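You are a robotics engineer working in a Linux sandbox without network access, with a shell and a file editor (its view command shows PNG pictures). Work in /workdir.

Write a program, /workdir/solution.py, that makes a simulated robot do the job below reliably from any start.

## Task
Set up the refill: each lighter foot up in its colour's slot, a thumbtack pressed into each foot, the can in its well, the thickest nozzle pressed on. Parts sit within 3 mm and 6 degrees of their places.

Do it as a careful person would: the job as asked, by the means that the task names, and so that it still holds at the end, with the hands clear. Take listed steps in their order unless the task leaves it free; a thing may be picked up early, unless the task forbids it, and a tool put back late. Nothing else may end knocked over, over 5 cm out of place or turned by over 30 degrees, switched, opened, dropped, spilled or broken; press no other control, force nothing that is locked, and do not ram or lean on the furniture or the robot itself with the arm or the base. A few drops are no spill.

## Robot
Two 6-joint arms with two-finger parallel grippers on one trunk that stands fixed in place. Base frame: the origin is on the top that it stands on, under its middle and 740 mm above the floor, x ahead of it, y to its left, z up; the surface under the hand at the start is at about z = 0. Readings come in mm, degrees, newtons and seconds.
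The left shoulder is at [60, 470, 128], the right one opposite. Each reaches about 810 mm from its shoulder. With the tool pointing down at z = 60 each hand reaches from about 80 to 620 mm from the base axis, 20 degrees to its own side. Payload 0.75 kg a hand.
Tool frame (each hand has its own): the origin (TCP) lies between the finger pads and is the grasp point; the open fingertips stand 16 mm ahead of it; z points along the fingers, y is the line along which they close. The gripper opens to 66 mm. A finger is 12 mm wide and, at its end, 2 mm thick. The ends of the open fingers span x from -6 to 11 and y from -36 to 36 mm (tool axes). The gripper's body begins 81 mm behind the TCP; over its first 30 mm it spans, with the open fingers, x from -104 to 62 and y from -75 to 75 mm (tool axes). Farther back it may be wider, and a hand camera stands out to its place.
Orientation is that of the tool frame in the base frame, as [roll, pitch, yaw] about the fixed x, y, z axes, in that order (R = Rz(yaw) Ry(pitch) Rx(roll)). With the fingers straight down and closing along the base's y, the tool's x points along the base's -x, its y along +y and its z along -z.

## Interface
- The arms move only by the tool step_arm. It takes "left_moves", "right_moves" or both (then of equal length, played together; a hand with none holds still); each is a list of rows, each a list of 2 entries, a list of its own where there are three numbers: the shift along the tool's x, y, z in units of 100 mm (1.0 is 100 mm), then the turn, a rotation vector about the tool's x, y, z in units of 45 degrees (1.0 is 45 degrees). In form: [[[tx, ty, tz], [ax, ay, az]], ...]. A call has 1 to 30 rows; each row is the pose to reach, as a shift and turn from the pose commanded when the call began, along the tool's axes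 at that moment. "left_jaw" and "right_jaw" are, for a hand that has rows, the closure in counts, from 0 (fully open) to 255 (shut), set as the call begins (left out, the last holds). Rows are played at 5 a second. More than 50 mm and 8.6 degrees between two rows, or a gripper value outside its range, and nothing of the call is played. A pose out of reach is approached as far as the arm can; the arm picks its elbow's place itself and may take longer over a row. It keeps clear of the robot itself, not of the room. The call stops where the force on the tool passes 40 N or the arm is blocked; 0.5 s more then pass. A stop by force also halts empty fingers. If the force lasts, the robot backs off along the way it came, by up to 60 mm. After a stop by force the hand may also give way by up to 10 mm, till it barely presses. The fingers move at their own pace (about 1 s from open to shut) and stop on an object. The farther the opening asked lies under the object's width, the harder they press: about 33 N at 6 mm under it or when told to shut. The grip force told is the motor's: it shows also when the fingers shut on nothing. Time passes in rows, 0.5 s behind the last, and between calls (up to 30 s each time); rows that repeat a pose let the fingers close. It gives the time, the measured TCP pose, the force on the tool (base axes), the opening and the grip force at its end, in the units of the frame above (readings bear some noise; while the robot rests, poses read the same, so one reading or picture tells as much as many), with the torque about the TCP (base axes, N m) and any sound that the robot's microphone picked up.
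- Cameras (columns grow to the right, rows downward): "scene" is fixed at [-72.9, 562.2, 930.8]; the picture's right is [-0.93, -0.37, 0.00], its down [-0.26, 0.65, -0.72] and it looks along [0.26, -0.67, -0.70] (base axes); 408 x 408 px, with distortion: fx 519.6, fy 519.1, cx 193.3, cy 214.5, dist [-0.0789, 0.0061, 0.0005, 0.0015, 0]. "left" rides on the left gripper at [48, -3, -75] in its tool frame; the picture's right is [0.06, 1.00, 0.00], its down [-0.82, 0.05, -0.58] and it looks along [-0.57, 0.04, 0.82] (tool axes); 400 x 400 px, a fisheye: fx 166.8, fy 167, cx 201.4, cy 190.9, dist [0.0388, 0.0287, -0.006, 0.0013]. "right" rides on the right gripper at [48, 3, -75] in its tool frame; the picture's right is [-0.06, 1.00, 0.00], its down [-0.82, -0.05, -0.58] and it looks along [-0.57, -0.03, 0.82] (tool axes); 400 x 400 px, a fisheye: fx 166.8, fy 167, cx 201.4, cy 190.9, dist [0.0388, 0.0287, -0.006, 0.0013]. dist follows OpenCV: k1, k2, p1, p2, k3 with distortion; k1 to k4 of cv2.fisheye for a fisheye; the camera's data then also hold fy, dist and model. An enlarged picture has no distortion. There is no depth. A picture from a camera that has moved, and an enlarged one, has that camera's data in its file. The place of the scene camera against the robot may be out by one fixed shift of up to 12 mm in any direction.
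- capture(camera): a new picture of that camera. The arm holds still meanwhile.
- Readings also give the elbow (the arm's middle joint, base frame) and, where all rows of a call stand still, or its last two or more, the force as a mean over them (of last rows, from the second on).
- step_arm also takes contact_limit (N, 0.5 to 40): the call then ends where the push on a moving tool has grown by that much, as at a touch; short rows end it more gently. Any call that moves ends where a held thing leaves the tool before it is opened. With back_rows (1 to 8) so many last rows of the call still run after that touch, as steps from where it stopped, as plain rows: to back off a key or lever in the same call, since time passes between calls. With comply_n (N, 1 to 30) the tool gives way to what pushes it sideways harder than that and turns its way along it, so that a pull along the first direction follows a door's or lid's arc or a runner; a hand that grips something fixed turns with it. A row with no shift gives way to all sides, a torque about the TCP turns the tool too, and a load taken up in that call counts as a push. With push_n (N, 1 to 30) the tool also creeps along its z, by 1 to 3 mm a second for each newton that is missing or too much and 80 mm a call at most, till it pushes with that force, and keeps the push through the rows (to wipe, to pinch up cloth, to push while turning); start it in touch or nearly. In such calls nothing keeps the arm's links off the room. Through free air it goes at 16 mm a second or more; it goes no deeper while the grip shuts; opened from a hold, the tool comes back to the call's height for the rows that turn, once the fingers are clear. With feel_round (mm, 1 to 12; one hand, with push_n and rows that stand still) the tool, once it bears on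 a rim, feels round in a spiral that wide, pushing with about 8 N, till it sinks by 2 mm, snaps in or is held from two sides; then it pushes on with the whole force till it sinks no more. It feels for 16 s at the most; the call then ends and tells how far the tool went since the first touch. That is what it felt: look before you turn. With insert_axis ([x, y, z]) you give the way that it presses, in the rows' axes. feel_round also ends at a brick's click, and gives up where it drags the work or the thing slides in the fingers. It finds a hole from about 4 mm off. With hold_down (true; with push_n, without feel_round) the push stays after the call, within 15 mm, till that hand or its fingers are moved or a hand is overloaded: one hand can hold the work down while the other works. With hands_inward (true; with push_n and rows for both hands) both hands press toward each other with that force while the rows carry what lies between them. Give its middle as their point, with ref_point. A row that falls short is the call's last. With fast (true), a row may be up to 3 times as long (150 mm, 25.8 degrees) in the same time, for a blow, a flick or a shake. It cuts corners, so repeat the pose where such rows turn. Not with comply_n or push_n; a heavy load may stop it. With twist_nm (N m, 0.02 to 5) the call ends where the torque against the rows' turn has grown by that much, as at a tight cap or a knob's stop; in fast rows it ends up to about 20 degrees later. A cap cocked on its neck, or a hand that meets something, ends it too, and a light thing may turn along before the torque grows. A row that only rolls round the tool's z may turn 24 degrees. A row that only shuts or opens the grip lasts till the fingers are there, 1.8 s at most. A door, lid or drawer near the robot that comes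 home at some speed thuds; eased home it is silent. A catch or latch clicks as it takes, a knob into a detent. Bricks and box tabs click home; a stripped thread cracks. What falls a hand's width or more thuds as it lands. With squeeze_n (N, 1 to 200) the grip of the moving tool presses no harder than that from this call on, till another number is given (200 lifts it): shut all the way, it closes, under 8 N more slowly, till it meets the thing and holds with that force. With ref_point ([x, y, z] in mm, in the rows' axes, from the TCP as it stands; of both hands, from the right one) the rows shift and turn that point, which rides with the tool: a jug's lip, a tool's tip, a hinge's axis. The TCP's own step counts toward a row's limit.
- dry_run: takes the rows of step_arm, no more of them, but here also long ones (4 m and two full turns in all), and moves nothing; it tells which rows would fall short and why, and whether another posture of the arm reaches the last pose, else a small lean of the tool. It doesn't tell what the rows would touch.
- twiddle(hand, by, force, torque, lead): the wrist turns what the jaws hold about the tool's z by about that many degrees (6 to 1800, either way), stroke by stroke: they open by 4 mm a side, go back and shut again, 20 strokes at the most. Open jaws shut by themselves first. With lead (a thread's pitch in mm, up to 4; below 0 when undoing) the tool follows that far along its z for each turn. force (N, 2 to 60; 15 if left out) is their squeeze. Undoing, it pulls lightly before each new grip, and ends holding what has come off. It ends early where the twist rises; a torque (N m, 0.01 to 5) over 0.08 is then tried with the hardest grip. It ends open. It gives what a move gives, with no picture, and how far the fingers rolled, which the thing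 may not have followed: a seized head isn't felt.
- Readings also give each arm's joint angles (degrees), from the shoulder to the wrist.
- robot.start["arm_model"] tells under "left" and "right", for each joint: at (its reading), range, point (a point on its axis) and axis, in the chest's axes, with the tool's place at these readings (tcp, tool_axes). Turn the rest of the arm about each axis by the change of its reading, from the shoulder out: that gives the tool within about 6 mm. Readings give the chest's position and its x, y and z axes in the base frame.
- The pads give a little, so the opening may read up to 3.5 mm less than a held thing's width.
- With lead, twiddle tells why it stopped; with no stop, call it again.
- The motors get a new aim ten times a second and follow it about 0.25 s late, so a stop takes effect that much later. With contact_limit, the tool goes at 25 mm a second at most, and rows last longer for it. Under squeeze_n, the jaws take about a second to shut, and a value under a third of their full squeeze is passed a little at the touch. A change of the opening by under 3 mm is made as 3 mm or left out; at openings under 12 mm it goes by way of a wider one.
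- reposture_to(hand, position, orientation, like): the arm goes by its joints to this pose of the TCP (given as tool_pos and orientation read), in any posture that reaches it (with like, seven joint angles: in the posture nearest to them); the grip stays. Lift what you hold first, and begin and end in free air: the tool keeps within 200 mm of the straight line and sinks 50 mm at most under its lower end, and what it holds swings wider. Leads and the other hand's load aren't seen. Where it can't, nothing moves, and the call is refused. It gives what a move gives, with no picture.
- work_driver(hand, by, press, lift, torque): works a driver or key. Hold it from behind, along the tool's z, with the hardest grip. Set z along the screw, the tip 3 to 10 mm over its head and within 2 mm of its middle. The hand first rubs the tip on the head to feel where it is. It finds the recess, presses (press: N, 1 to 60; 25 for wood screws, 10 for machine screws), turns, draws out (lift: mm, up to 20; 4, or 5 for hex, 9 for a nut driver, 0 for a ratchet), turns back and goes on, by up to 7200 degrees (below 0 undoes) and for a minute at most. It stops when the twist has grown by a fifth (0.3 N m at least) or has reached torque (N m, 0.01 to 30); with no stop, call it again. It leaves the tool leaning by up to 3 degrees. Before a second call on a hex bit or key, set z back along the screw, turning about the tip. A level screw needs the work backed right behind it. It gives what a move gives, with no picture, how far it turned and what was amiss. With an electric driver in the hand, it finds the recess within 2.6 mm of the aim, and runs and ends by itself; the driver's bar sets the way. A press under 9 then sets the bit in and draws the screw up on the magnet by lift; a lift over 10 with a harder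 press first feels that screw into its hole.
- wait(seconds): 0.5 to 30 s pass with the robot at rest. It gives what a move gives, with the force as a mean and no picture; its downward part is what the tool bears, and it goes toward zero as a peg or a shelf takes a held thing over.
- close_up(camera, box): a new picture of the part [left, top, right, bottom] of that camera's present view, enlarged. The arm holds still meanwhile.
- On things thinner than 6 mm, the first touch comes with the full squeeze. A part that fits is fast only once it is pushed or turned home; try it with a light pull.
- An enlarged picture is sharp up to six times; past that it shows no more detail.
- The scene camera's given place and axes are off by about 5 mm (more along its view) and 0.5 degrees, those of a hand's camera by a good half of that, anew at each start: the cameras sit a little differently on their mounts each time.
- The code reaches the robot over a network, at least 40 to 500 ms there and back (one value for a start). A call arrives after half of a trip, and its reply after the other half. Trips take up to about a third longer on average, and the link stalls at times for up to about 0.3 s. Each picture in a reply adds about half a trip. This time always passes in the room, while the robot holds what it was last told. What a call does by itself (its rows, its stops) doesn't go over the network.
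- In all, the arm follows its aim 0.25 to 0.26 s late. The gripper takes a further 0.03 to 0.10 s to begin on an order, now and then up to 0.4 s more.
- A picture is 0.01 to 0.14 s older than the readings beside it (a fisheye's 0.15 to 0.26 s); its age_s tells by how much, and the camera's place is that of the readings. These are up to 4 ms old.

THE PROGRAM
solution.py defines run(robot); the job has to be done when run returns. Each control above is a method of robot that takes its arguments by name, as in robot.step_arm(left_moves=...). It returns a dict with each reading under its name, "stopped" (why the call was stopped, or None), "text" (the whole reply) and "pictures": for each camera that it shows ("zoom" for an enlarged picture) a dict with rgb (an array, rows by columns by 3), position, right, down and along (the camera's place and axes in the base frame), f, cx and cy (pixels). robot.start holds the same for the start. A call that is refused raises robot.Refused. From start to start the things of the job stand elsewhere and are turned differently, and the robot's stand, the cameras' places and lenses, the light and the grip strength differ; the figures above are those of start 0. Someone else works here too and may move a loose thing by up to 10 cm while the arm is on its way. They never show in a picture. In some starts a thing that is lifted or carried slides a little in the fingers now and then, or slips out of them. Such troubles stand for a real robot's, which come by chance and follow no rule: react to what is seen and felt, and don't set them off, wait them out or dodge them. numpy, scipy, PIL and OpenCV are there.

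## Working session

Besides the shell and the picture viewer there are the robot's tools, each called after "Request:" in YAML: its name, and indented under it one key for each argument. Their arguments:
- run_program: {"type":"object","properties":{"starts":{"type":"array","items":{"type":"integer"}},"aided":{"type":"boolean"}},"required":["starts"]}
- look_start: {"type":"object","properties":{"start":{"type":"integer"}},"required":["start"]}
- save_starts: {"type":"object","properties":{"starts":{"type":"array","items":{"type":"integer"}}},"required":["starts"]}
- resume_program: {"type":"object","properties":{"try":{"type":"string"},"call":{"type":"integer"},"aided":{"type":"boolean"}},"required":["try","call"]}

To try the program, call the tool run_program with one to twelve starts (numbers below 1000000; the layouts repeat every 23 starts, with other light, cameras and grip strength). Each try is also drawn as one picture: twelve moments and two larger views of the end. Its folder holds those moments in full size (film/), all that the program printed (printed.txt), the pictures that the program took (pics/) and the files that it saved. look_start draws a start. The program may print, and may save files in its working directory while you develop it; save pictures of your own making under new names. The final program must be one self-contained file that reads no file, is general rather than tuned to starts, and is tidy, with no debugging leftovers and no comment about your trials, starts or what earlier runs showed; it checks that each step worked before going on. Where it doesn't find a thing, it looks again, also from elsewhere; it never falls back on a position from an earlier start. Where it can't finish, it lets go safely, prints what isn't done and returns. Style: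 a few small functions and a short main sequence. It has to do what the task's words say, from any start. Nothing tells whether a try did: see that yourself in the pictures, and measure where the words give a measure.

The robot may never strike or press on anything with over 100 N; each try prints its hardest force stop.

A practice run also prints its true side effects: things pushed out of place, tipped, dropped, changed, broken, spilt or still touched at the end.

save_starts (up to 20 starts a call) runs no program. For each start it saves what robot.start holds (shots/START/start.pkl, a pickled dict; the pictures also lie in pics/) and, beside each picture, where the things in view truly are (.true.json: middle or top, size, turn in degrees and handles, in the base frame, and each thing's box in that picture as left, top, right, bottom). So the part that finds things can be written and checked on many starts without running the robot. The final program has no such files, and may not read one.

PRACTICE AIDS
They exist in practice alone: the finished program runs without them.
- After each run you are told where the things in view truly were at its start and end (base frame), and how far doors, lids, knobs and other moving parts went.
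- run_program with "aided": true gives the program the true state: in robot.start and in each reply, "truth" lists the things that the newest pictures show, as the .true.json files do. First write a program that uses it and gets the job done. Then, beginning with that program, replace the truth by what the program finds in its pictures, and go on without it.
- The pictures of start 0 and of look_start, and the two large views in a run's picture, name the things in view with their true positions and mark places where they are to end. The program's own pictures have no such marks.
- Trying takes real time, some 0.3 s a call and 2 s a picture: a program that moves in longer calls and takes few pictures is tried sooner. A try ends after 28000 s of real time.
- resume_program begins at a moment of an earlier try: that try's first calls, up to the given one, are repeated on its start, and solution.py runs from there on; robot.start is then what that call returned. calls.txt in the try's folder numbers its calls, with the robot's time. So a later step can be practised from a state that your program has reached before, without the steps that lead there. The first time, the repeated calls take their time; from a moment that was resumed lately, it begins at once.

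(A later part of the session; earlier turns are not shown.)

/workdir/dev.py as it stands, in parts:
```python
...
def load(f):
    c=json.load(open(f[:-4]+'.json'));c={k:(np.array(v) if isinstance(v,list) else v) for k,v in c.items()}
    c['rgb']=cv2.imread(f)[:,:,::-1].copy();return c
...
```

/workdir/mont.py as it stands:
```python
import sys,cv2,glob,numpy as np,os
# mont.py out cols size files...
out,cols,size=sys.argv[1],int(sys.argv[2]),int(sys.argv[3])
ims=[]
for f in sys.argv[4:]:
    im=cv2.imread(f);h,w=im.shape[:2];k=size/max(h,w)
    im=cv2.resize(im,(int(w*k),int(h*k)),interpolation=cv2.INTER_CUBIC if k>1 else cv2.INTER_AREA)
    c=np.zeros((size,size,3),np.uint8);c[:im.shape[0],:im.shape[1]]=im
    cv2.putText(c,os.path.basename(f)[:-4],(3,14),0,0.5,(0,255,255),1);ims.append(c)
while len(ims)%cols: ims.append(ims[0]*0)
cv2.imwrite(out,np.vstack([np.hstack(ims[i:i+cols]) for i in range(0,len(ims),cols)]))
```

View /workdir/tmp/a.png

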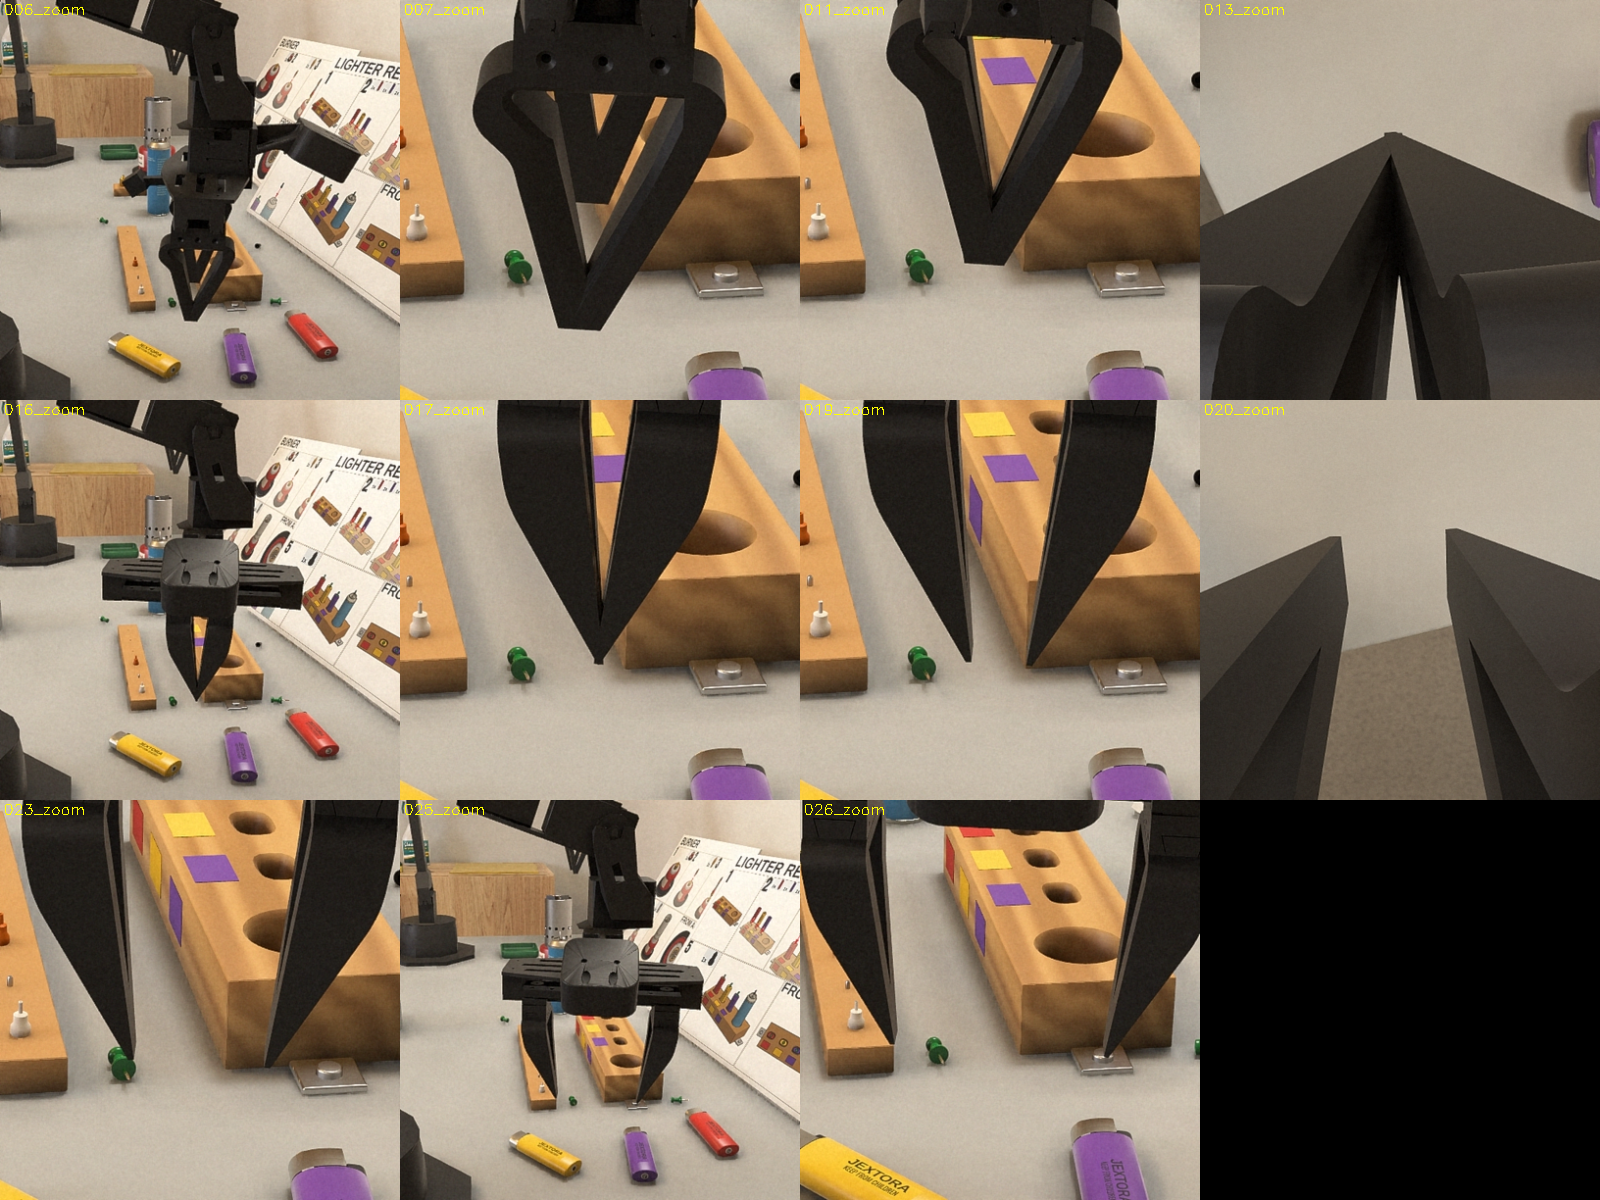

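```bash
mkdir -p /workdir/src && cd /workdir && cat > src/a_base.py <<'E'
import itertools

import cv2
import numpy as np
from scipy.ndimage import gaussian_filter1d, map_coordinates
from scipy.optimize import least_squares
from scipy.spatial.transform import Rotation

X, Y, UP = np.eye(3)


class Trouble(Exception):
    """A step did not work."""


# ---------------------------------------------------------------- poses (4 x 4; mm, degrees)

def pose(place=(0, 0, 0), turn=(0, 0, 0)):
    result = np.eye(4)
    result[:3, :3] = cv2.Rodrigues(np.radians(np.array(turn, float)))[0]
    result[:3, 3] = place
    return result


def inverse(frame):
    return np.linalg.inv(frame)


def carry(frame, points):
    return np.asarray(points, float) @ frame[:3, :3].T + frame[:3, 3]


def gap(start, goal):
    """Shift and turn (base axes) that lead from one pose to another."""
    turn = Rotation.from_matrix(goal[:3, :3] @ start[:3, :3].T).as_rotvec(degrees=True)
    return np.r_[goal[:3, 3] - start[:3, 3], turn]


def moved(frame, shift, turn=(0, 0, 0)):
    result = pose(turn=turn) @ frame
    result[:3, 3] = frame[:3, 3] + shift
    return result


def tool_pose(place, heading=0, lean=0, roll=0):
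    """Fingers down, then leaning toward the heading; at roll 0 the camera is on the low side."""
    return pose(place, heading * UP) @ pose(turn=(180 - lean) * Y) @ pose(turn=roll * UP)


def bearing(vector):
    return np.degrees(np.arctan2(vector[1], vector[0]))


def length(vector):
    return np.linalg.norm(vector, axis=-1)
E
cat > src/b_view.py <<'E'


# ---------------------------------------------------------------- pictures

class View:
    """An enlarged picture and the pose of its camera."""

    def __init__(self, picture, camera):
        self.rgb, self.camera = picture["rgb"], camera
        self.lens = np.array([[picture["f"], 0, picture["cx"]], [0, picture["f"], picture["cy"]], [0, 0, 1]])

    def pixels(self, points, camera=None):
        seen = carry(inverse(self.camera if camera is None else camera), points) @ self.lens.T
        return seen[..., :2] / np.maximum(seen[..., 2:], 1)

    def rays(self, pixels):
        ways = np.insert(np.asarray(pixels, float), 2, 1, -1) @ inverse(self.lens).T @ self.camera[:3, :3].T
        return ways / length(ways)[..., None]

    def on_level(self, pixels, z):
        ways, eye = self.rays(pixels), self.camera[:3, 3]
        return eye + ways * (z - eye[2]) / np.minimum(ways[..., 2:], -1e-3)

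    def holds(self, points, margin=2):
        return (np.abs(self.pixels(points) - len(self.rgb) / 2) < len(self.rgb) / 2 - margin).all(-1)

    def sample(self, pixels):
        return np.stack([map_coordinates(plane, [pixels[..., 1], pixels[..., 0]], float, order=1, mode="nearest")
                         for plane in self.rgb.transpose(2, 0, 1)], -1)


def nearest_edges(view, pixels, normals, reach):
    """The strongest step of colour within reach of each pixel, along its normal."""
    steps = np.arange(-reach - 2, reach + 2.1, 0.5)
    colours = view.sample(pixels[:, None] + normals[:, None] * steps[:, None])
    slope = length(gaussian_filter1d(colours, 1.5, axis=1, order=1))
    best = np.argmax((slope * np.exp(-0.5 * (steps / reach) ** 2))[:, 4:-4], 1) + 4
    before, peak, after = (slope[np.arange(len(best)), best + k] for k in (-1, 0, 1))
    offset = steps[best] + 0.25 * np.clip((before - after) / (before - 2 * peak + after - 1e-9), -1, 1)
    return pixels + normals * offset[:, None], peak > 2


def fit_edges(view, outline, spread, reaches):
    """Moves outline(values), pairs of points close together on edges, onto the picture's edges.
    Gives the values and the share of the outline that then lies on an edge."""
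    values = np.zeros(len(spread))
    for reach in reaches:
        pairs = outline(values)
        pixels, ways = view.pixels(pairs[:, 0]), np.diff(view.pixels(pairs), axis=1)[:, 0]
        normals = ways[:, ::-1] * [1, -1] / length(ways)[:, None]
        edges, clear = nearest_edges(view, pixels, normals, reach)
        clear &= view.holds(pairs[:, 0], reach + 2)

        def misses(v):
            return ((view.pixels(outline(v)[:, 0]) - edges) * normals).sum(1)[clear]
        values = least_squares(lambda v: np.r_[misses(v), 0.3 * v / spread], values, loss="cauchy", f_scale=reach / 6).x
    return values, np.sum(np.abs(misses(values)) < 0.7) / len(pairs)


def polygon_edges(corners, step, closed=True):
    corners = np.array(corners, float)
    pairs = []
    for start, end in zip(corners, np.roll(corners, -1, 0)[:None if closed else -1]):
        count = max(2, int(length(end - start) / step))
        shares = (np.arange(count)[:, None, None] + [[0.5], [0.51]]) / count
        pairs.append(start + shares * (end - start))
    return np.concatenate(pairs)


def rectangle(x, y, z, dx, dy):
    return [(x + a * dx / 2, y + b * dy / 2, z) for a, b in ((-1, -1), (1, -1), (1, 1), (-1, 1))]


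# Hue range (degrees) and least saturation, once the table is made grey.
HUES = {"red": (335, 375, 0.5), "yellow": (38, 62, 0.5), "purple": (245, 305, 0.3),
        "blue": (185, 230, 0.3), "green": (80, 175, 0.25)}


def coloured(view, name, grey):
    hue, saturation, value = cv2.split(cv2.cvtColor((view.rgb / grey).astype(np.float32), cv2.COLOR_RGB2HSV))
    low, high, least = HUES[name]
    return ((hue - low) % 360 < high - low) & (saturation > least) & (value > 0.08)


def blobs(view, mask, z, least, most):
    """Outlines, laid on the level z, of the mask's patches with an area (mm²) in the range."""
    contours = cv2.findContours(mask.astype(np.uint8), cv2.RETR_EXTERNAL, cv2.CHAIN_APPROX_NONE)[0]
    outlines = [view.on_level(c[:, 0], z) for c in contours if len(c) > 8]
    return [o for o in outlines if least < cv2.contourArea(o[:, :2].astype(np.float32)) < most]
E
cat > src/c_hand.py <<'E'


# ---------------------------------------------------------------- arms

JOINTS = [0, 1, 3, 4, 5, 6]
CAMERA_PLACE = {"left": (47.5, -2.9, -75.1), "right": (47.55, 2.85, -75.2)}
# What the readings don't tell: joint zeros, sag under gravity, the camera's seat.
FAULT_SPREAD = np.array([3] * 6 + [1e-3, 2, 2, 2, 2, 1e-3] + [2.5] * 3 + [0.3] * 3)


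def camera_pose(picture):
    result = pose(picture["position"])
    result[:3, :3] = Rotation.from_matrix(np.c_[picture["right"], picture["down"], picture["along"]]).as_matrix()
    return result


class Hand:
    """One arm with its gripper and camera. Its poses are true ones: readings put right by self.faults."""

    def __init__(self, robot, side):
        self.robot, self.side, self.reply = robot, side, robot.start
        model = robot.start["arm_model"][side]
        self.zero, self.limits, axes, points = (np.array(model[k])[JOINTS] for k in ("at", "range", "axis", "point"))
        self.axes = axes / length(axes)[:, None]
        self.home = self.read_pose()
        self.points = points + self.home[:3, 3] - model["tcp"]
        self.shoulder = self.points[1]
        self.fisheye = robot.start["pictures"][side]
        self.mount = inverse(self.home) @ camera_pose(self.fisheye)
        self.picture_shift = self.home[:3, :3] @ (self.mount[:3, 3] - CAMERA_PLACE[side])
        self.mount[:3, 3] = CAMERA_PLACE[side]
        self.faults = np.zeros(len(FAULT_SPREAD))

    def read(self, name):
        return np.array(self.reply[f"{self.side}_{name}"])

    def read_pose(self):
        return pose(self.read("tool_pos"), Rotation.from_euler("xyz", self.read("orientation"), True).as_rotvec(True))

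    def joints(self):
        return self.read("joint angles")[JOINTS]

    def chain(self, joints):
        """The tool's pose, and its shift and turn for a degree of each joint."""
        frame, axes, points = np.eye(4), [], []
        for axis, point, angle in zip(self.axes, self.points, joints - self.zero):
            axes.append(frame[:3, :3] @ axis)
            points.append(carry(frame, point))
            frame = frame @ pose(point, axis * angle) @ pose(-point)
        tool = frame @ self.home
        return tool, np.c_[np.radians(np.cross(axes, tool[:3, 3] - points)), axes].T

    def correction(self, joints, faults=None):
        """Takes a pose as it is read to the true one."""
        faults = self.faults if faults is None else faults
        tool, rates = self.chain(joints)
        weight = -(rates[2] + np.cross(rates[3:].T, -100 * np.radians(tool[:3, 2]))[:, 2]) / np.radians(300)
        return self.chain(joints + faults[:6] + faults[6:12] * weight)[0] @ inverse(tool)

    def seat(self, faults=None):
        """The camera's true pose in the tool frame."""
        faults = self.faults if faults is None else faults
        return moved(self.mount, faults[12:15], faults[15:])

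    def where(self):
        return self.correction(self.joints()) @ self.read_pose()

    def solve(self, goal):
        """Joint angles, wrist bent downward, that bring the tool to the goal; None if out of reach."""
        wrist = carry(goal, [0, 0, -200]) - self.shoulder
        joints = np.array([bearing(wrist) * self.axes[0, 2], 0, 90, 0, 80, 0])
        for _ in range(40):
            tool, rates = self.chain(joints)
            miss = gap(tool, goal)
            if length(miss) < 0.05:
                break
            miss[:3] += np.cross(np.radians(miss[3:]), tool[:3, 2]) * -200 * 0
            step = np.linalg.solve(rates.T @ rates + 1e-3 * np.eye(6), rates.T @ miss)
            joints += step * min(1, 25 / np.abs(step).max())
        else:
            return None
        if joints[4] < 0:
            joints[3:] = joints[3] + 180, -joints[4], joints[5] + 180
        joints = (joints + 180) % 360 - 180
        inside = (joints > self.limits[:, 0] + 7) & (joints < self.limits[:, 1] - 7)
        return joints if inside.all() and joints[4] > 20 and joints[2] > 25 else None

    def play(self, steps, jaw=None, **options):
        """Plays shifts and turns (base axes), each counted from where the hand is now."""
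        axes = self.where()[:3, :3]
        options[f"{self.side}_moves"] = [[(s[:3] @ axes / 100).tolist(), (s[3:] @ axes / 45).tolist()] for s in steps]
        if jaw is not None:
            options[f"{self.side}_jaw"] = int(jaw)
        self.reply = self.robot.step_arm(**options)
        return self.reply["stopped"]

    def follow(self, path):
        for first in range(0, len(path), 28):
            here = self.where() if first == 0 else path[first - 1]
            if self.play([gap(here, p) for p in path[first:first + 28]]):
                raise Trouble(f"the {self.side} arm was stopped: {self.reply['stopped']}")

    def move(self, goal, pace=1.0):
        """Goes straight to the goal."""
        here = self.where()
        way = gap(here, goal)
        self.follow([moved(here, s * way[:3], s * way[3:]) for s in eased(way, pace)])

    def swing(self, goal, floor):
        """Goes to the goal by its joints, with the tool no lower than the floor."""
        start, end = self.joints(), self.solve(goal)
        if end is None:
            raise Trouble(f"the {self.side} arm can't reach {goal[:3, 3].round()}")
        coarse = [self.chain(q)[0] for q in np.linspace(start, end, 9)]
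        way = sum(np.abs(gap(a, b)) for a, b in zip(coarse, coarse[1:]))
        ends = gap(coarse[0], self.where()), gap(coarse[-1], goal)
        path = []
        for share in eased(way, 1.0):
            rest = (1 - share) * ends[0] + share * ends[1]
            path.append(moved(self.chain(start + share * (end - start))[0], rest[:3], rest[3:]))
            path[-1][2, 3] = max(path[-1][2, 3], floor)
        self.follow(path)

    def settle(self, goal, tolerance=1.5, tries=3):
        for _ in range(tries):
            if length(gap(self.where(), goal) * [1, 1, 1, 2, 2, 2]) < tolerance:
                break
            self.move(goal)

    def wait(self, seconds):
        self.reply = self.robot.wait(seconds=seconds)

    def jaws(self, opening, **options):
        self.play([np.zeros(6)] * 3, jaw=np.clip(255 * (1 - opening / 66), 0, 255), **options)
        return float(self.read("width"))

    def facing(self, point, distance, heading=0, lean=0, roll=0):
        """The tool pose whose camera has the point at that distance, straight along the fingers."""
        return tool_pose(point, heading, lean, roll) @ pose(-distance * UP - self.mount[:3, 3])

    def look(self, point, radius):
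        """An enlarged picture of what lies within the radius of the point."""
        eye, lens = carry(inverse(self.where() @ self.seat()), point), self.fisheye
        angle = np.arctan2(length(eye[:2]), eye[2])
        reach = lens["f"] * angle * np.polyval(np.r_[lens["dist"][::-1], 1], angle ** 2)
        half = np.clip(1.1 * lens["f"] * np.arctan2(radius, length(eye)), 25, 110)
        middle = np.clip([lens["cx"], lens["cy"]] + reach * eye[:2] / length(eye[:2]), half, len(lens["rgb"]) - half)
        picture = self.robot.close_up(camera=self.side, box=np.r_[middle - half, middle + half].tolist())["pictures"]["zoom"]
        read = moved(camera_pose(picture), -self.picture_shift) @ inverse(self.mount)
        view = View(picture, self.correction(self.joints()) @ read @ self.seat())
        view.joints, view.read = self.joints(), read
        return view


def eased(way, pace):
    """Shares of a way, row by row, that start and end gently."""
    rows = int(2 + max(length(way[:3]) / 24, length(way[3:]) / 4.5) / pace)
    return (1 - np.cos(np.pi * np.arange(1, rows + 1) / rows)) / 2
E
cat > src/d_rack.py <<'E'


# ---------------------------------------------------------------- the rack, and calibration on it

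RACK_TOP = 35
PATCH_X, SLOT_X, SLOT_YS, WELL = -22, 6, (90, 40, -10), (0, -75)
COLOURS = ("red", "yellow", "purple")
RACK_EDGES = np.concatenate([polygon_edges(rectangle(0, 0, RACK_TOP, 71.7, 229.4), 5)] +
                            [polygon_edges(rectangle(PATCH_X, y, RACK_TOP + 0.3, 18, 28), 3) for y in SLOT_YS])


def table_grey(view):
    pixels = view.rgb.reshape(-1, 3).astype(float)
    dull = (np.ptp(pixels, axis=1) < 0.35 * pixels.max(1)) & (pixels.max(1) > 60)
    return np.median(pixels[dull], 0)


def sight_rack(view, grey):
    """The rack's pose as this view has it, or None: three coloured patches in a row, then its edges."""
    spots = [[o.mean(0) for o in blobs(view, coloured(view, c, grey), RACK_TOP, 300, 750)] for c in COLOURS]
    best, best_share = None, 0.5
    for row in itertools.product(*spots):
        left, middle, right = sorted(row, key=lambda spot: -spot[1])
        if abs(length(left - right) - 100) > 14 or length(left + right - 2 * middle) > 10:
            continue
        guess = pose(middle, (bearing(left - right) - 90) * UP) @ pose((-PATCH_X, -SLOT_YS[1], -RACK_TOP))
        patches = np.array([(PATCH_X, y, RACK_TOP) for y in SLOT_YS])
        spread = np.array([20, 20, 20, 4, 4, 4])
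        v = least_squares(lambda v: np.r_[(view.pixels(carry(guess @ pose(v[:3], v[3:]), patches))
                                           - view.pixels([left, middle, right])).ravel(), v / spread], np.zeros(6)).x
        guess = guess @ pose(v[:3], v[3:])
        v, share = fit_edges(view, lambda v: carry(guess @ pose(v[:3], v[3:]), RACK_EDGES), spread, (10, 8, 6, 4, 3, 2))
        if share > best_share:
            best, best_share = guess @ pose(v[:3], v[3:]), share
    view.share = best_share
    return best


def calibrate(hand, sightings, rack, rack_spread):
    """Finds the arm's faults and the rack's pose that agree best with the sightings; gives the latter."""
    spread = np.r_[FAULT_SPREAD, rack_spread]

    def placed(v):
        return moved(rack, v[-4:-1], v[-1] * UP)

    def misses(v):
        faults = v[:-4]
        return [gap(placed(v), hand.correction(view.joints, faults) @ view.read @ hand.seat(faults) @ seen)
                / [0.3, 0.3, 0.5, 0.2, 0.2, 0.1] for view, seen in sightings]
    values = least_squares(lambda v: np.r_[np.ravel(misses(v)), v / spread], np.r_[hand.faults, np.zeros(4)],
                           x_scale=spread, loss="soft_l1", f_scale=2, ftol=1e-4).x
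    hand.faults = values[:-4]
    hand.misses = np.array(misses(values)) * [0.3, 0.3, 0.5, 0.2, 0.2, 0.1]
    return placed(values)
E
cat > build.sh <<'E'
#!/bin/bash
# build.sh experiment.py -> solution.py = core + experiment
cd /workdir; cat src/[a-y]_*.py > core.py; cat core.py $1 > solution.py
E
chmod +x build.sh; mkdir -p ex; touch ex/none.py; ./build.sh ex/none.py
python3 - <<'E'
from core import *
import pickle,time
np.set_printoptions(precision=1,suppress=True,linewidth=200)
class R: start=pickle.load(open('shots/0/start.pkl','rb'))
for side in('right','left'):
    h=Hand(R,side);print(h.picture_shift,h.solve(h.home),h.joints())
    t=time.time()
    for hd,ln,ro,d in ([(0,0,0,290),(0,0,60,280),(0,0,-50,280),(0,0,120,280),(0,25,0,260),(0,45,0,260),(0,60,0,300),(60,30,0,260),(90,35,-40,270),(60,40,60,280),(-60,25,30,280),(-30,35,-30,270),(45,20,150,280),(45,20,-120,280),(0,30,90,280)] if side=='right' else [(-80,30,0,290),(-80,45,0,300),(-80,40,60,300),(-80,40,-60,300),(-50,45,0,300),(-110,40,0,300),(-90,55,0,330),(-80,40,150,300),(-80,40,-150,300)]):
        g=h.facing([355,-150,35],d,hd,ln,ro);print((hd,ln,ro,d),g[:3,3],h.solve(g))
    print(time.time()-t)
E
```

```text
[ 1.   0.8 -0.1] [ 28.3 -24.9 110.3  -0.   95.3  28.3] [ 28.3 -24.9 110.3   0.   95.3  28.3]
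(0, 0, 0, 290) [ 402.5 -152.8  249.8] [ 42.8  23.8  52.5  -0.  103.8  42.8]
(0, 0, 60, 280) [ 376.3 -192.6  239.8] [ 41.2  12.4  71.6   0.1  96.  101.2]
(0, 0, -50, 280) [ 387.7 -115.4  239.8] [ 47.3  27.6  48.2  -0.  104.2  -2.8]
(0, 0, 120, 280) [ 328.8 -189.8  239.8] [ 46.2   5.7  80.7   0.1  93.6 166.1]
(0, 25, 0, 260) [ 320.  -152.8  222.6] [ 61.1   0.8  93.7 -22.6  74.1  65.1]
(0, 45, 0, 260) [ 257.9 -152.8  199.3] [ 79.9  -4.4 112.  -47.5  70.6  95.8]
(0, 60, 0, 300) [ 184.1 -152.8  188.6] [ 98.8  -0.7 118.6 -59.5  83.3 118.3]
(60, 30, 0, 260) [ 331.9 -195.8  218.8] [ 40.3 -12.4 110.5  12.   54.1 -24.4]
(90, 35, -40, 270) [ 326.6 -230.4  216.5] [  25.1  -11.4  111.7   34.2   67.2 -115. ]
(60, 40, 60, 280) [ 334.2 -271.2  205.6] [ 22.7 -23.4 126.6  31.7  47.8   7.1]
(-60, 25, 30, 280) [ 307.  -119.4  237.4] [ 64.2  23.2  59.4 -21.9 110.6 148.8]
(-30, 35, -30, 270) [299.1 -93.1 219. ] [ 72.2  19.5  72.  -34.3  95.7  70.8]
(45, 20, 150, 280) [ 292.2 -242.9  212.9] [ 44.2 -19.1 114.9   0.4  64.2 149. ]
(45, 20, -120, 280) [ 261.2 -183.6  220.2] [  57.3  -14.2  109.1   -4.6   65.5 -106.6]
(0, 30, 90, 280) [ 250.1 -197.6  210.9] None
0.023728132247924805
[-1.   0.3  0. ] [-0.1 -3.9 91.7 -0.  93.  -0.2] [-0.1 -3.9 91.7  0.  93.  -0.2]
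(-80, 30, 0, 290) [346.3 -84.2 244.9] None
(-80, 45, 0, 300) [336.1 -26.  227.6] [ 54.9  15.7  80.4  25.2  44.7 -36.9]
(-80, 40, 60, 300) [294.3 -34.3 224.2] [ 60.7  14.8  80.1  16.5  47.9 -86.3]
(-80, 40, -60, 300) [374.7 -16.3 220.9] [50.9 21.2 71.1 22.8 53.8 22.9]
(-50, 45, 0, 300) [276.6 -52.  227.6] [ 73.1  14.9  81.5 -23.8  43.5  34.5]
(-110, 40, 0, 300) [394.7 -49.3 237.8] None
(-90, 55, 0, 330) [357.9  31.6 220.1] [ 42.7  10.9  93.9  55.5  46.8 -76.7]
(-80, 40, 150, 300) [298.8  17.7 181.8] None
(-80, 40, -150, 300) [345.1  28.2 179.9] [ 50.2  12.   92.7  28.1  42.8 104.8]
0.02025914192199707
```

```bash
cd /workdir && sed -i '/miss\[:3\] += np.cross/d' src/c_hand.py && cat > ex/util.py <<'E'
import pickle,time,sys
np.set_printoptions(precision=2,suppress=True,linewidth=200)
def save(name,im): cv2.imwrite(name+'.png',np.ascontiguousarray(im[:,:,::-1]))
def dump(name,obj): pickle.dump(obj,open(name+'.pkl','wb'))
def vd(v): return dict(v.__dict__)
def show(h,tag=''):
    T=h.where();print(tag,'t',h.reply['time_s'],'p',T[:3,3],'z',T[:3,2],'F',h.read('contact_force'),'w',h.read('width'),h.read('gripper_force'),'q',h.joints(),h.reply['stopped'] or '')
E
cat > ex/e1.py <<'E'
VIEWS={'right':[(0,0,0,290),(0,0,60,280),(0,0,115,280),(45,20,130,280),(60,40,60,280),(60,30,0,260),(90,35,-40,270),(45,20,-120,280),(0,0,-50,280),(-30,35,-30,270),(-60,25,30,280),(0,25,0,260),(0,45,0,270),(0,60,0,310)],
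'left':[(-80,45,0,300),(-80,40,60,300),(-50,45,0,300),(-40,50,40,330),(-80,40,-60,300),(-90,55,0,330),(-80,40,-130,330),(-110,55,0,360),(-70,60,0,380)]}
def run(robot):
    rack=pose((355,-170,0));out={}
    for side in('right','left'):
        h=Hand(robot,side);S=[];start=h.where()
        for hd,ln,ro,d in VIEWS[side]:
            mid=carry(rack,(0,0,35));g=h.facing(mid,d,hd,ln,ro)
            if h.solve(g) is None: print('skip');continue
            h.swing(g,190);h.wait(1)
            v=h.look(mid,135);t=time.time();grey=table_grey(v);K=sight_rack(v,grey)
            print((hd,ln,ro,d),grey,round(v.share,2),None if K is None else gap(rack,K),round(time.time()-t,2))
            if K is not None:
                S.append((v,inverse(v.camera)@K))
                if len(S)==1 and side=='right': rack=pose(K[:3,3]*[1,1,0],bearing(K[:3,0])*UP)
                t=time.time();rack=calibrate(h,S,rack,[30,30,3,3] if side=='right' else [1e-3]*4);print('  ',gap(np.eye(4),rack),round(time.time()-t,2))
        print(h.faults,'\n',h.misses)
        h.swing(tool_pose((200,h.shoulder[1]*.6,230),0,0),200);tips=[]
        for o in (66,30,0):
            h.jaws(o);h.wait(1);tips.append((h.read('width'),vd(h.look(carry(h.where(),(0,0,16)),max(14,o*.65)))))
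        h.jaws(66)
        out[side]=dict(faults=h.faults,S=[(vd(v),k) for v,k in S],tips=tips,rack=rack,mount=h.mount)
    dump('log',(robot.start,out))
E
cat > build.sh <<'E'
#!/bin/bash
# build.sh experiment.py -> solution.py = core + experiment
cd /workdir; cat src/[a-y]_*.py > core.py; cat core.py ex/util.py "$@" > solution.py
E
./build.sh ex/e1.py
```

```text
(no output)
```

Request:
run_program:
  starts: [0,9,13]

```text
start 0: the program ran to its end; ended at 184 s after 91 calls; force stops 0; side effects: none; picture: runs/011_start0/film.png
truly, at the start (base frame, mm): empty lighter middle [218.0, -355.0, 7.0], turned 16.0 degrees; empty lighter middle [330.0, -376.0, 7.0], turned -4.0 degrees; empty lighter middle [400.0, -356.0, 7.0], turned 30.0 degrees; small gas can middle [280.0, -154.0, 70.0], turned 87.0 degrees; thumbtack middle [166.0, -63.0, 4.0], turned -92.0 degrees; thumbtack middle [171.0, 10.0, 4.0], turned -29.0 degrees; burner tube middle [335.0, 295.0, 104.0], turned -90.0 degrees; wind shield middle [335.0, 295.0, 109.0], turned -90.0 degrees; scrap tray middle [265.0, 455.0, 9.0], turned -90.0 degrees; bench burner middle [335.0, 295.0, 38.0], turned -90.0 degrees; burner leaflet middle [614.0, 325.0, 133.0], turned -90.0 degrees; refill leaflet middle [552.0, -159.0, 133.0], turned -90.0 degrees; sooty jet middle [295.0, 165.0, 21.0], turned -90.0 degrees; new jet middle [255.0, 165.0, 21.0], turned -90.0 degrees
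truly, at the end (base frame, mm): empty lighter middle [218.0, -355.0, 7.0], turned 16.0 degrees; empty lighter middle [330.0, -376.0, 7.0], turned -4.0 degrees; empty lighter middle [400.0, -356.0, 7.0], turned 30.0 degrees; small gas can middle [280.0, -154.0, 70.0], turned 87.0 degrees; thumbtack middle [166.0, -63.0, 4.0], turned -92.0 degrees; thumbtack middle [171.0, 10.0, 4.0], turned -29.0 degrees; burner tube middle [335.0, 295.0, 104.0], turned -90.0 degrees; wind shield middle [335.0, 295.0, 109.0], turned -90.0 degrees; bench burner middle [335.0, 295.0, 38.0], turned -90.0 degrees; new jet middle [255.0, 165.0, 21.0], turned -90.0 degrees; sooty jet middle [295.0, 165.0, 21.0], turned -90.0 degrees; scrap tray middle [265.0, 455.0, 9.0], turned -90.0 degrees; refill leaflet middle [552.0, -159.0, 133.0], turned -90.0 degrees; burner leaflet middle [614.0, 325.0, 133.0], turned -90.0 degrees
.43    6.41    0.      0.     -0.71] 0.2
(0, 0, -50, 280) [159. 151. 138.] 0.96 [-0.14 -0.16 -0.81  0.71 -0.29  0.17] 0.06
   [ 352.58 -162.76    5.1     0.      0.     -0.9 ] 0.22
(-30, 35, -30, 270) [165. 158. 147.] 0.5 None 0.03
(-60, 25, 30, 280) [146. 139. 127.] 0.91 [-0.27 -0.49 -0.77  0.41 -0.83  0.01] 0.06
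   [ 353.72 -164.65    4.71    0.      0.     -1.02] 0.25
(0, 25, 0, 260) [157. 150. 139.] 0.82 [-0.03  0.36 -1.35  0.82 -0.32 -0.01] 0.07
   [ 354.33 -164.85    4.25    0.      0.     -0.85] 0.3
(0, 45, 0, 270) [156. 149. 138.] 0.5 None 0.03
(0, 60, 0, 310) [152. 145. 134.] 0.5 None 0.03
[-0.56 -0.99  0.46  2.17 -0.96  2.87 -0.    0.49 -0.11  0.61 -0.53 -0.   -1.1   3.26  3.01 -0.14 -0.53 -0.01] 
 [[ 0.21  0.43  0.27  0.1   0.49  0.17]
 [-0.13  0.04  0.35 -0.23  0.41  0.17]
 [-0.05 -0.06  0.09 -0.29 -0.06 -0.16]
 [-1.32 -0.09  0.91 -0.35  0.86 -0.05]
 [ 0.4  -0.   -0.03  0.01 -0.49 -0.01]
 [ 0.14 -0.14  0.09 -0.09 -0.36 -0.28]
 [ 0.15  0.04 -0.39  0.3  -0.04  0.17]
 [-0.19 -0.31 -0.3   0.21 -0.57 -0.03]
 [ 0.1   0.14 -1.22  0.61 -0.24 -0.02]]
(-80, 45, 0, 300) [142. 134. 122.] 0.94 [ 2.56  2.45 -8.73  1.15 -0.87 -0.86] 0.06
   [ 354.33 -164.85    4.25    0.      0.     -0.85] 0.07
(-80, 40, 60, 300) [156. 149. 137.] 1.0 [-1.95 -0.25 -0.59  0.3   0.07 -0.09] 0.05
   [ 354.33 -164.85    4.25    0.      0.     -0.85] 0.09
(-50, 45, 0, 300) [151. 143. 132.] 0.88 [ 4.26  2.65 -0.2   0.19 -0.03  0.73] 0.06
   [ 354.33 -164.85    4.25    0.      0.     -0.85] 0.25
(-40, 50, 40, 330) [148. 140. 131.] 0.5 None 0.04
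(-80, 40, -60, 300) [139. 130. 118.] 1.0 [ 0.19 -0.16  0.04 -0.29 -0.14  0.22] 0.05
   [ 354.33 -164.85    4.25    0.      0.     -0.85] 0.14
(-90, 55, 0, 330) [143. 135. 124.] 1.0 [-0.61  0.28 -0.59 -0.18 -0.27 -0.  ] 0.05
   [ 354.33 -164.85    4.25    0.      0.     -0.85] 0.24
(-80, 40, -130, 330) [146. 138. 126.] 1.0 [ 0.29  0.24 -0.05 -0.01 -0.62  0.33] 0.06
   [ 354.33 -164.85    4.25    0.      0.     -0.85] 0.2
(-110, 55, 0, 360) [158. 149. 137.] 0.99 [ 1.09  0.49  1.73 -0.23 -0.62 -0.08] 0.05
   [ 354.33 -164.85    4.25    0.      0.     -0.85] 0.33
skip
[-0.13 -0.74  2.4   1.08 -1.04  0.39  0.    0.26 -1.77 -1.28  0.03  0.    0.35 -0.94 -4.47  0.13  0.39  0.01] 
 [[-0.1  -0.22  0.22 -0.01 -0.04 -0.05]
 [-0.02 -0.32 -0.18  0.24 -0.26  0.02]
 [ 0.16  0.05 -0.05  0.25 -0.03  0.03]
 [-0.27 -0.12 -0.47 -0.09  0.1   0.02]
 [-0.05  0.1  -0.2  -0.2  -0.15  0.09]
 [-0.01  0.13 -0.01 -0.03 -0.48  0.23]
 [ 0.08  0.38  0.46 -0.16 -0.39 -0.01]]

start 9: the program ran to its end; ended at 201 s after 91 calls; force stops 0; side effects: none; picture: runs/011_start9/film.png
truly, at the start (base frame, mm): empty lighter middle [81.0, -272.0, 7.0], turned 13.0 degrees; empty lighter middle [161.0, -356.0, 7.0], turned 2.0 degrees; empty lighter middle [249.0, -388.0, 7.0], turned -1.0 degrees; small gas can middle [125.0, -93.0, 70.0], turned -105.0 degrees; thumbtack middle [259.0, -9.0, 4.0], turned -161.0 degrees; thumbtack middle [263.0, -92.0, 4.0], turned 166.0 degrees; thumbtack middle [235.0, -210.0, 4.0], turned 63.0 degrees; burner tube middle [285.0, 295.0, 104.0], turned -90.0 degrees; wind shield middle [285.0, 295.0, 109.0], turned -90.0 degrees; burner leaflet middle [564.0, 325.0, 133.0], turned -90.0 degrees; scrap tray middle [215.0, 455.0, 9.0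], turned -90.0 degrees; bench burner middle [285.0, 295.0, 38.0], turned -90.0 degrees; refill leaflet middle [539.0, -194.0, 133.0], turned -89.0 degrees; sooty jet middle [245.0, 165.0, 21.0], turned -90.0 degrees; new jet middle [205.0, 165.0, 21.0], turned -90.0 degrees; light switch rocker middle [686.0, -500.0, 453.0], turned to 7.0 degrees (shut -7.0, open 7.0)
truly, at the end (base frame, mm): empty lighter middle [81.0, -272.0, 7.0], turned 13.0 degrees; empty lighter middle [161.0, -356.0, 7.0], turned 2.0 degrees; empty lighter middle [249.0, -388.0, 7.0], turned -1.0 degrees; small gas can middle [125.0, -93.0, 70.0], turned -105.0 degrees; thumbtack middle [259.0, -9.0, 4.0], turned -161.0 degrees; thumbtack middle [263.0, -92.0, 4.0], turned 166.0 degrees; thumbtack middle [235.0, -210.0, 4.0], turned 63.0 degrees; burner tube middle [285.0, 295.0, 104.0], turned -90.0 degrees; wind shield middle [285.0, 295.0, 109.0], turned -90.0 degrees; bench burner middle [285.0, 295.0, 38.0], turned -90.0 degrees; sooty jet middle [245.0, 165.0, 21.0], turned -90.0 degrees; new jet middle [205.0, 165.0, 21.0], turned -90.0 degrees; burner leaflet middle [564.0, 325.0, 133.0], turned -90.0 degrees; scrap tray middle [215.0, 455.0, 9.0], turned -90.0 degrees; refill leaflet middle [539.0, -194.0, 133.0], turned -89.0 degrees
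truly, parts that move: light switch rocker turns from -7 (shut) to 7 (open) degrees: 7 at the start, 7 to 7 on the way, 7 at the end
72   2.76   0.49 -12.79  -0.37] 0.06
   [ 292.7  -148.04    1.1     0.      0.      0.11] 0.39
(90, 35, -40, 270) [181. 168. 150.] 0.5 None 0.03
(45, 20, -120, 280) [152. 143. 128.] 0.65 [  5.43  -2.84   1.1   -1.24 -11.65  -0.56] 0.07
   [ 289.17 -133.04   -9.67    0.      0.     -1.33] 0.35
(0, 0, -50, 280) [162. 152. 137.] 0.95 [-2.7   0.83 -2.03  1.88 -0.18  0.1 ] 0.06
   [ 278.23 -132.06  -13.05    0.      0.      0.58] 0.32
(-30, 35, -30, 270) [166. 155. 139.] 0.5 None 0.09
(-60, 25, 30, 280) [167. 158. 143.] 0.5 None 0.03
(0, 25, 0, 260) [164. 152. 134.] 0.65 [  3.93  -4.05   6.03   0.34 -13.77  -0.94] 0.07
   [ 272.87 -127.73  -14.59    0.      0.      2.27] 0.51
(0, 45, 0, 270) [176. 165. 148.] 0.5 None 0.03
(0, 60, 0, 310) [180. 171. 155.] 0.88 [2.38 1.27 4.56 4.02 1.27 1.86] 0.11
   [ 260.62 -119.86   -5.95    0.      0.      8.17] 1.09
[ 8.8   3.86 -4.58  2.4  -1.69  5.02  0.   -1.9   2.7   0.89 -1.23 -0.   -1.62 -1.7   7.58 -0.44  0.5   0.04] 
 [[  0.28   1.53   0.03   0.35   0.35   0.27]
 [ -0.07   0.08  -1.84  -0.05   0.47   0.06]
 [ -0.34   0.19  -2.59  -0.48  -0.13   0.1 ]
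 [  0.2   -0.05  -5.52  -0.57   1.     0.16]
 [ -3.2   -7.73   7.92  -2.09  -2.91  -0.13]
 [  2.45   0.84   0.69  -0.01 -12.73  -0.16]
 [  1.5   -0.47   0.53  -0.42 -12.75  -0.37]
 [ -1.05   0.44  -0.51   0.33   0.19   0.11]
 [ -0.1   -0.87   4.67   0.22 -13.25  -0.94]
 [ -0.01  -0.16   0.38   0.42   0.75   0.09]]
(-80, 45, 0, 300) [141. 138. 128.] 0.88 [ 46.7  -42.1    4.05  -0.28   1.46  -6.23] 0.06
   [ 260.62 -119.86   -5.95    0.      0.      8.17] 0.33
(-80, 40, 60, 300) [128. 124. 113.] 0.98 [19.21 10.07  9.03  2.32 -2.19  4.51] 0.05
   [ 260.62 -119.86   -5.95    0.      0.      8.17] 0.3
(-50, 45, 0, 300) [148. 146. 137.] 0.5 None 0.03
(-40, 50, 40, 330) [135. 132. 125.] 0.5 None 0.03
(-80, 40, -60, 300) [133. 125. 111.] 0.99 [ 27.61 -13.63   3.98   5.41  -2.8    2.49] 0.06
   [ 260.62 -119.86   -5.95    0.      0.      8.17] 0.47
(-90, 55, 0, 330) [133. 126. 113.] 0.5 None 0.03
(-80, 40, -130, 330) [145. 141. 130.] 0.98 [-43.93 -17.58  -2.26   0.31   5.97  -4.39] 0.06
   [ 260.62 -119.86   -5.95    0.      0.      8.17] 0.44
(-110, 55, 0, 360) [131. 124. 111.] 0.5 None 0.03
skip
[  6.33  -4.24  51.13  -5.04  -4.47  12.96  -0.    -6.48 -23.7   22.97 -51.43  -0.    -3.22  -8.14  -4.01  -0.98  -0.64   0.01] 
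 [[ 1.64  0.58  0.43 -5.52  0.79 -1.2 ]
 [-0.36  8.04  0.63 -3.42  0.33  0.04]
 [ 0.18 -1.18 -0.4   0.06 -0.42 -0.11]
 [-0.08 -0.71 -9.38 -0.45  2.33 -0.24]]

start 13: the program ran to its end; ended at 163 s after 90 calls; force stops 0; side effects: none; picture: runs/011_start13/film.png
truly, at the start (base frame, mm): empty lighter middle [170.0, -374.0, 7.0], turned -5.0 degrees; empty lighter middle [231.0, -419.0, 7.0], turned 0.0 degrees; empty lighter middle [337.0, -413.0, 7.0], turned -1.0 degrees; small gas can middle [238.0, -58.0, 70.0], turned -72.0 degrees; thumbtack middle [52.0, -298.0, 4.0], turned -5.0 degrees; burner tube middle [285.0, 295.0, 104.0], turned -90.0 degrees; wind shield middle [285.0, 295.0, 109.0], turned -90.0 degrees; burner leaflet middle [564.0, 325.0, 133.0], turned -90.0 degrees; scrap tray middle [215.0, 455.0, 9.0], turned -90.0 degrees; bench burner middle [285.0, 295.0, 38.0], turned -90.0 degrees; refill leaflet middle [478.0, -247.0, 133.0], turned -92.0 degrees; sooty jet middle [245.0, 165.0, 21.0], turned -90.0 degrees; new jet middle [205.0, 165.0, 21.0], turned -90.0 degrees
truly, at the end (base frame, mm): empty lighter middle [170.0, -374.0, 7.0], turned -5.0 degrees; empty lighter middle [231.0, -419.0, 7.0], turned 0.0 degrees; empty lighter middle [337.0, -413.0, 7.0], turned -1.0 degrees; small gas can middle [238.0, -58.0, 70.0], turned -72.0 degrees; thumbtack middle [52.0, -298.0, 4.0], turned -5.0 degrees; burner tube middle [285.0, 295.0, 104.0], turned -90.0 degrees; wind shield middle [285.0, 295.0, 109.0], turned -90.0 degrees; bench burner middle [285.0, 295.0, 38.0], turned -90.0 degrees; new jet middle [205.0, 165.0, 21.0], turned -90.0 degrees; sooty jet middle [245.0, 165.0, 21.0], turned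 -90.0 degrees; scrap tray middle [215.0, 455.0, 9.0], turned -90.0 degrees; refill leaflet middle [478.0, -247.0, 133.0], turned -92.0 degrees; burner leaflet middle [564.0, 325.0, 133.0], turned -90.0 degrees
162. 156. 141.] 0.5 None 0.03
(45, 20, -120, 280) [156. 153. 139.] 0.5 None 0.03
(0, 0, -50, 280) [172. 170. 154.] 0.5 None 0.03
(-30, 35, -30, 270) [183. 181. 164.] 0.5 None 0.03
(-60, 25, 30, 280) [148. 145. 133.] 0.94 [ 0.48 -1.13 -0.03 -0.25  0.43 -0.04] 0.05
   [ 303.39 -162.43    0.44    0.      0.      0.8 ] 0.23
(0, 25, 0, 260) [166. 165. 149.] 0.96 [-0.38 -0.23 -0.32  0.12  0.1   0.11] 0.05
   [ 303.74 -162.27    0.94    0.      0.      0.83] 0.23
(0, 45, 0, 270) [185. 184. 167.] 0.89 [-0.7   0.13  0.45  0.01  0.7  -0.11] 0.05
   [ 303.34 -162.23    1.59    0.      0.      0.78] 0.26
(0, 60, 0, 310) [154. 153. 139.] 0.9 [ 0.77  0.85  0.36 -0.02 -0.   -0.11] 0.1
   [ 303.73 -161.94    2.15    0.      0.      0.68] 0.28
[-0.1  -0.14  0.19  1.81 -0.22 -0.89 -0.    0.14 -0.25 -0.86 -0.49 -0.   -1.26 -0.9  -0.81 -0.41  0.02  0.  ] 
 [[ 0.42  0.1  -0.04  0.18 -0.51  0.06]
 [-0.38  0.13 -0.19  0.02  0.16 -0.03]
 [ 0.07  0.1   0.04  0.07  0.06 -0.06]
 [-0.51 -0.24  0.45 -0.08  0.21  0.07]
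 [ 0.29  0.19  0.18  0.07 -0.12  0.05]
 [ 0.26 -0.38 -0.12 -0.1   0.16 -0.09]
 [-0.04 -0.18 -0.21  0.1  -0.08  0.1 ]
 [-0.75 -0.12  0.02  0.01  0.52 -0.02]
 [ 0.36  0.4  -0.08 -0.06 -0.07 -0.07]]
(-80, 45, 0, 300) [183. 168. 152.] 1.0 [-4.26 -4.5  -2.43  0.3   2.57  0.3 ] 0.05
   [ 303.73 -161.94    2.15    0.      0.      0.68] 0.11
(-80, 40, 60, 300) [193. 178. 160.] 1.0 [ 1.52  0.05  0.33 -0.26 -0.38  0.3 ] 0.05
   [ 303.73 -161.94    2.15    0.      0.      0.68] 0.1
(-50, 45, 0, 300) [199. 183. 165.] 0.5 None 0.03
(-40, 50, 40, 330) [188. 173. 156.] 0.5 None 0.03
(-80, 40, -60, 300) [179. 163. 142.] 1.0 [ 2.04  0.16 -0.71  0.17 -0.03  0.15] 0.05
   [ 303.73 -161.94    2.15    0.      0.      0.68] 0.12
(-90, 55, 0, 330) [177. 163. 148.] 0.97 [-4.33  2.78 -6.48  0.72  0.75 -0.05] 0.06
   [ 303.73 -161.94    2.15    0.      0.      0.68] 0.27
(-80, 40, -130, 330) [187. 173. 155.] 1.0 [-0.67  0.95  0.74  0.06  0.36 -0.26] 0.06
   [ 303.73 -161.94    2.15    0.      0.      0.68] 0.16
(-110, 55, 0, 360) [178. 165. 150.] 0.96 [ 1.51 -0.44 -1.47  0.99 -0.28  0.3 ] 0.06
   [ 303.73 -161.94    2.15    0.      0.      0.68] 0.24
skip
[ 0.29 -3.73  0.8  -0.93 -1.57 -0.87  0.    1.09  1.29  1.04  0.85 -0.    1.92 -0.56  2.18 -0.24 -0.34  0.02] 
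 [[-0.07  0.12  0.34 -0.2   0.38 -0.18]
 [ 0.43 -0.03 -0.2  -0.4   0.28 -0.12]
 [ 0.31 -0.46 -0.2  -0.07  0.31 -0.06]
 [-0.41  0.02 -0.34 -0.04  0.33  0.03]
 [-0.11  0.58  0.81 -0.05  0.34 -0.14]
 [ 0.13 -0.18 -0.14  0.65 -0.06  0.11]]
```

```bash
cd /workdir && python3 mont.py tmp/a.png 6 270 $(ls runs/011_start9/pics/*zoom.png | head -14) $(ls runs/011_start13/pics/*zoom.png | head -10); head -c 2500 runs/011_start9/printed.txt
```

```text
(0, 0, 0, 290) [145. 136. 119.] 0.97 [-46.84 -21.69  -0.08  -3.56   0.17   4.21] 0.07
   [ 312.5  -168.85    0.37    0.      0.      4.26] 0.05
(0, 0, 60, 280) [166. 158. 144.] 0.98 [-6.45  4.97  0.6  -0.27  0.69 -0.22] 0.06
   [ 304.01 -156.78    0.53    0.      0.      2.47] 0.16
(0, 0, 115, 280) [152. 143. 128.] 0.96 [ 0.86 -0.48  0.21 -0.18 -0.42 -0.03] 0.06
   [ 305.84 -154.27    1.41    0.      0.      1.77] 0.21
(45, 20, 130, 280) [162. 153. 139.] 0.84 [ 0.5  -0.67  0.69 -0.12 -0.01 -0.06] 0.06
   [ 305.4  -155.84    2.68    0.      0.      1.18] 0.14
(60, 40, 60, 280) [166. 155. 137.] 0.68 [-4.82 -8.2  11.93 -2.33 -4.92 -0.91] 0.07
   [ 285.65 -153.      4.24    0.      0.      0.23] 0.3
(60, 30, 0, 260) [182. 172. 156.] 0.7 [  8.1   -0.72   2.76   0.49 -12.79  -0.37] 0.06
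   [ 292.7  -148.04    1.1     0.      0.      0.11] 0.39
(90, 35, -40, 270) [181. 168. 150.] 0.5 None 0.03
(45, 20, -120, 280) [152. 143. 128.] 0.65 [  5.43  -2.84   1.1   -1.24 -11.65  -0.56] 0.07
   [ 289.17 -133.04   -9.67    0.      0.     -1.33] 0.35
(0, 0, -50, 280) [162. 152. 137.] 0.95 [-2.7   0.83 -2.03  1.88 -0.18  0.1 ] 0.06
   [ 278.23 -132.06  -13.05    0.      0.      0.58] 0.32
(-30, 35, -30, 270) [166. 155. 139.] 0.5 None 0.09
(-60, 25, 30, 280) [167. 158. 143.] 0.5 None 0.03
(0, 25, 0, 260) [164. 152. 134.] 0.65 [  3.93  -4.05   6.03   0.34 -13.77  -0.94] 0.07
   [ 272.87 -127.73  -14.59    0.      0.      2.27] 0.51
(0, 45, 0, 270) [176. 165. 148.] 0.5 None 0.03
(0, 60, 0, 310) [180. 171. 155.] 0.88 [2.38 1.27 4.56 4.02 1.27 1.86] 0.11
   [ 260.62 -119.86   -5.95    0.      0.      8.17] 1.09
[ 8.8   3.86 -4.58  2.4  -1.69  5.02  0.   -1.9   2.7   0.89 -1.23 -0.   -1.62 -1.7   7.58 -0.44  0.5   0.04] 
 [[  0.28   1.53   0.03   0.35   0.35   0.27]
 [ -0.07   0.08  -1.84  -0.05   0.47   0.06]
 [ -0.34   0.19  -2.59  -0.48  -0.13   0.1 ]
 [  0.2   -0.05  -5.52  -0.57   1.     0.16]
 [ -3.2   -7.73   7.92  -2.09  -2.91  -0.13]
 [  2.45   0.84   0.69  -0.01 -12.73  -0.16]
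 [  1.5   -0.47   0.53  -0.42 -12.75  -0.37]
 [ -1.05   0.44  -0.51   0.33   0.19   0.11]
 [ -0.1   -0.87   4.67   0.22 -13.25  -0.94]
 [ -0.01  -0.16   0.38   0.42   0.75   0.09]]
(-80, 45, 0, 300) [141. 138. 128.] 0.88 [ 46.7  -42.1    4.05  -0.28   1.46  -6.23] 0.06
   [ 260.62 -119.86   -5.95    0.      0.      8.17] 0.33
(-80, 40, 60, 300) [128. 124. 113.] 0.98 [19.21 10.07  9.03  2.32 -2.19  4.51] 0.05
   [ 260.62 -119.86   -5.95    0.      0.      8.17] 0.3
(-50, 45, 0, 300) [148. 146. 137.]
```

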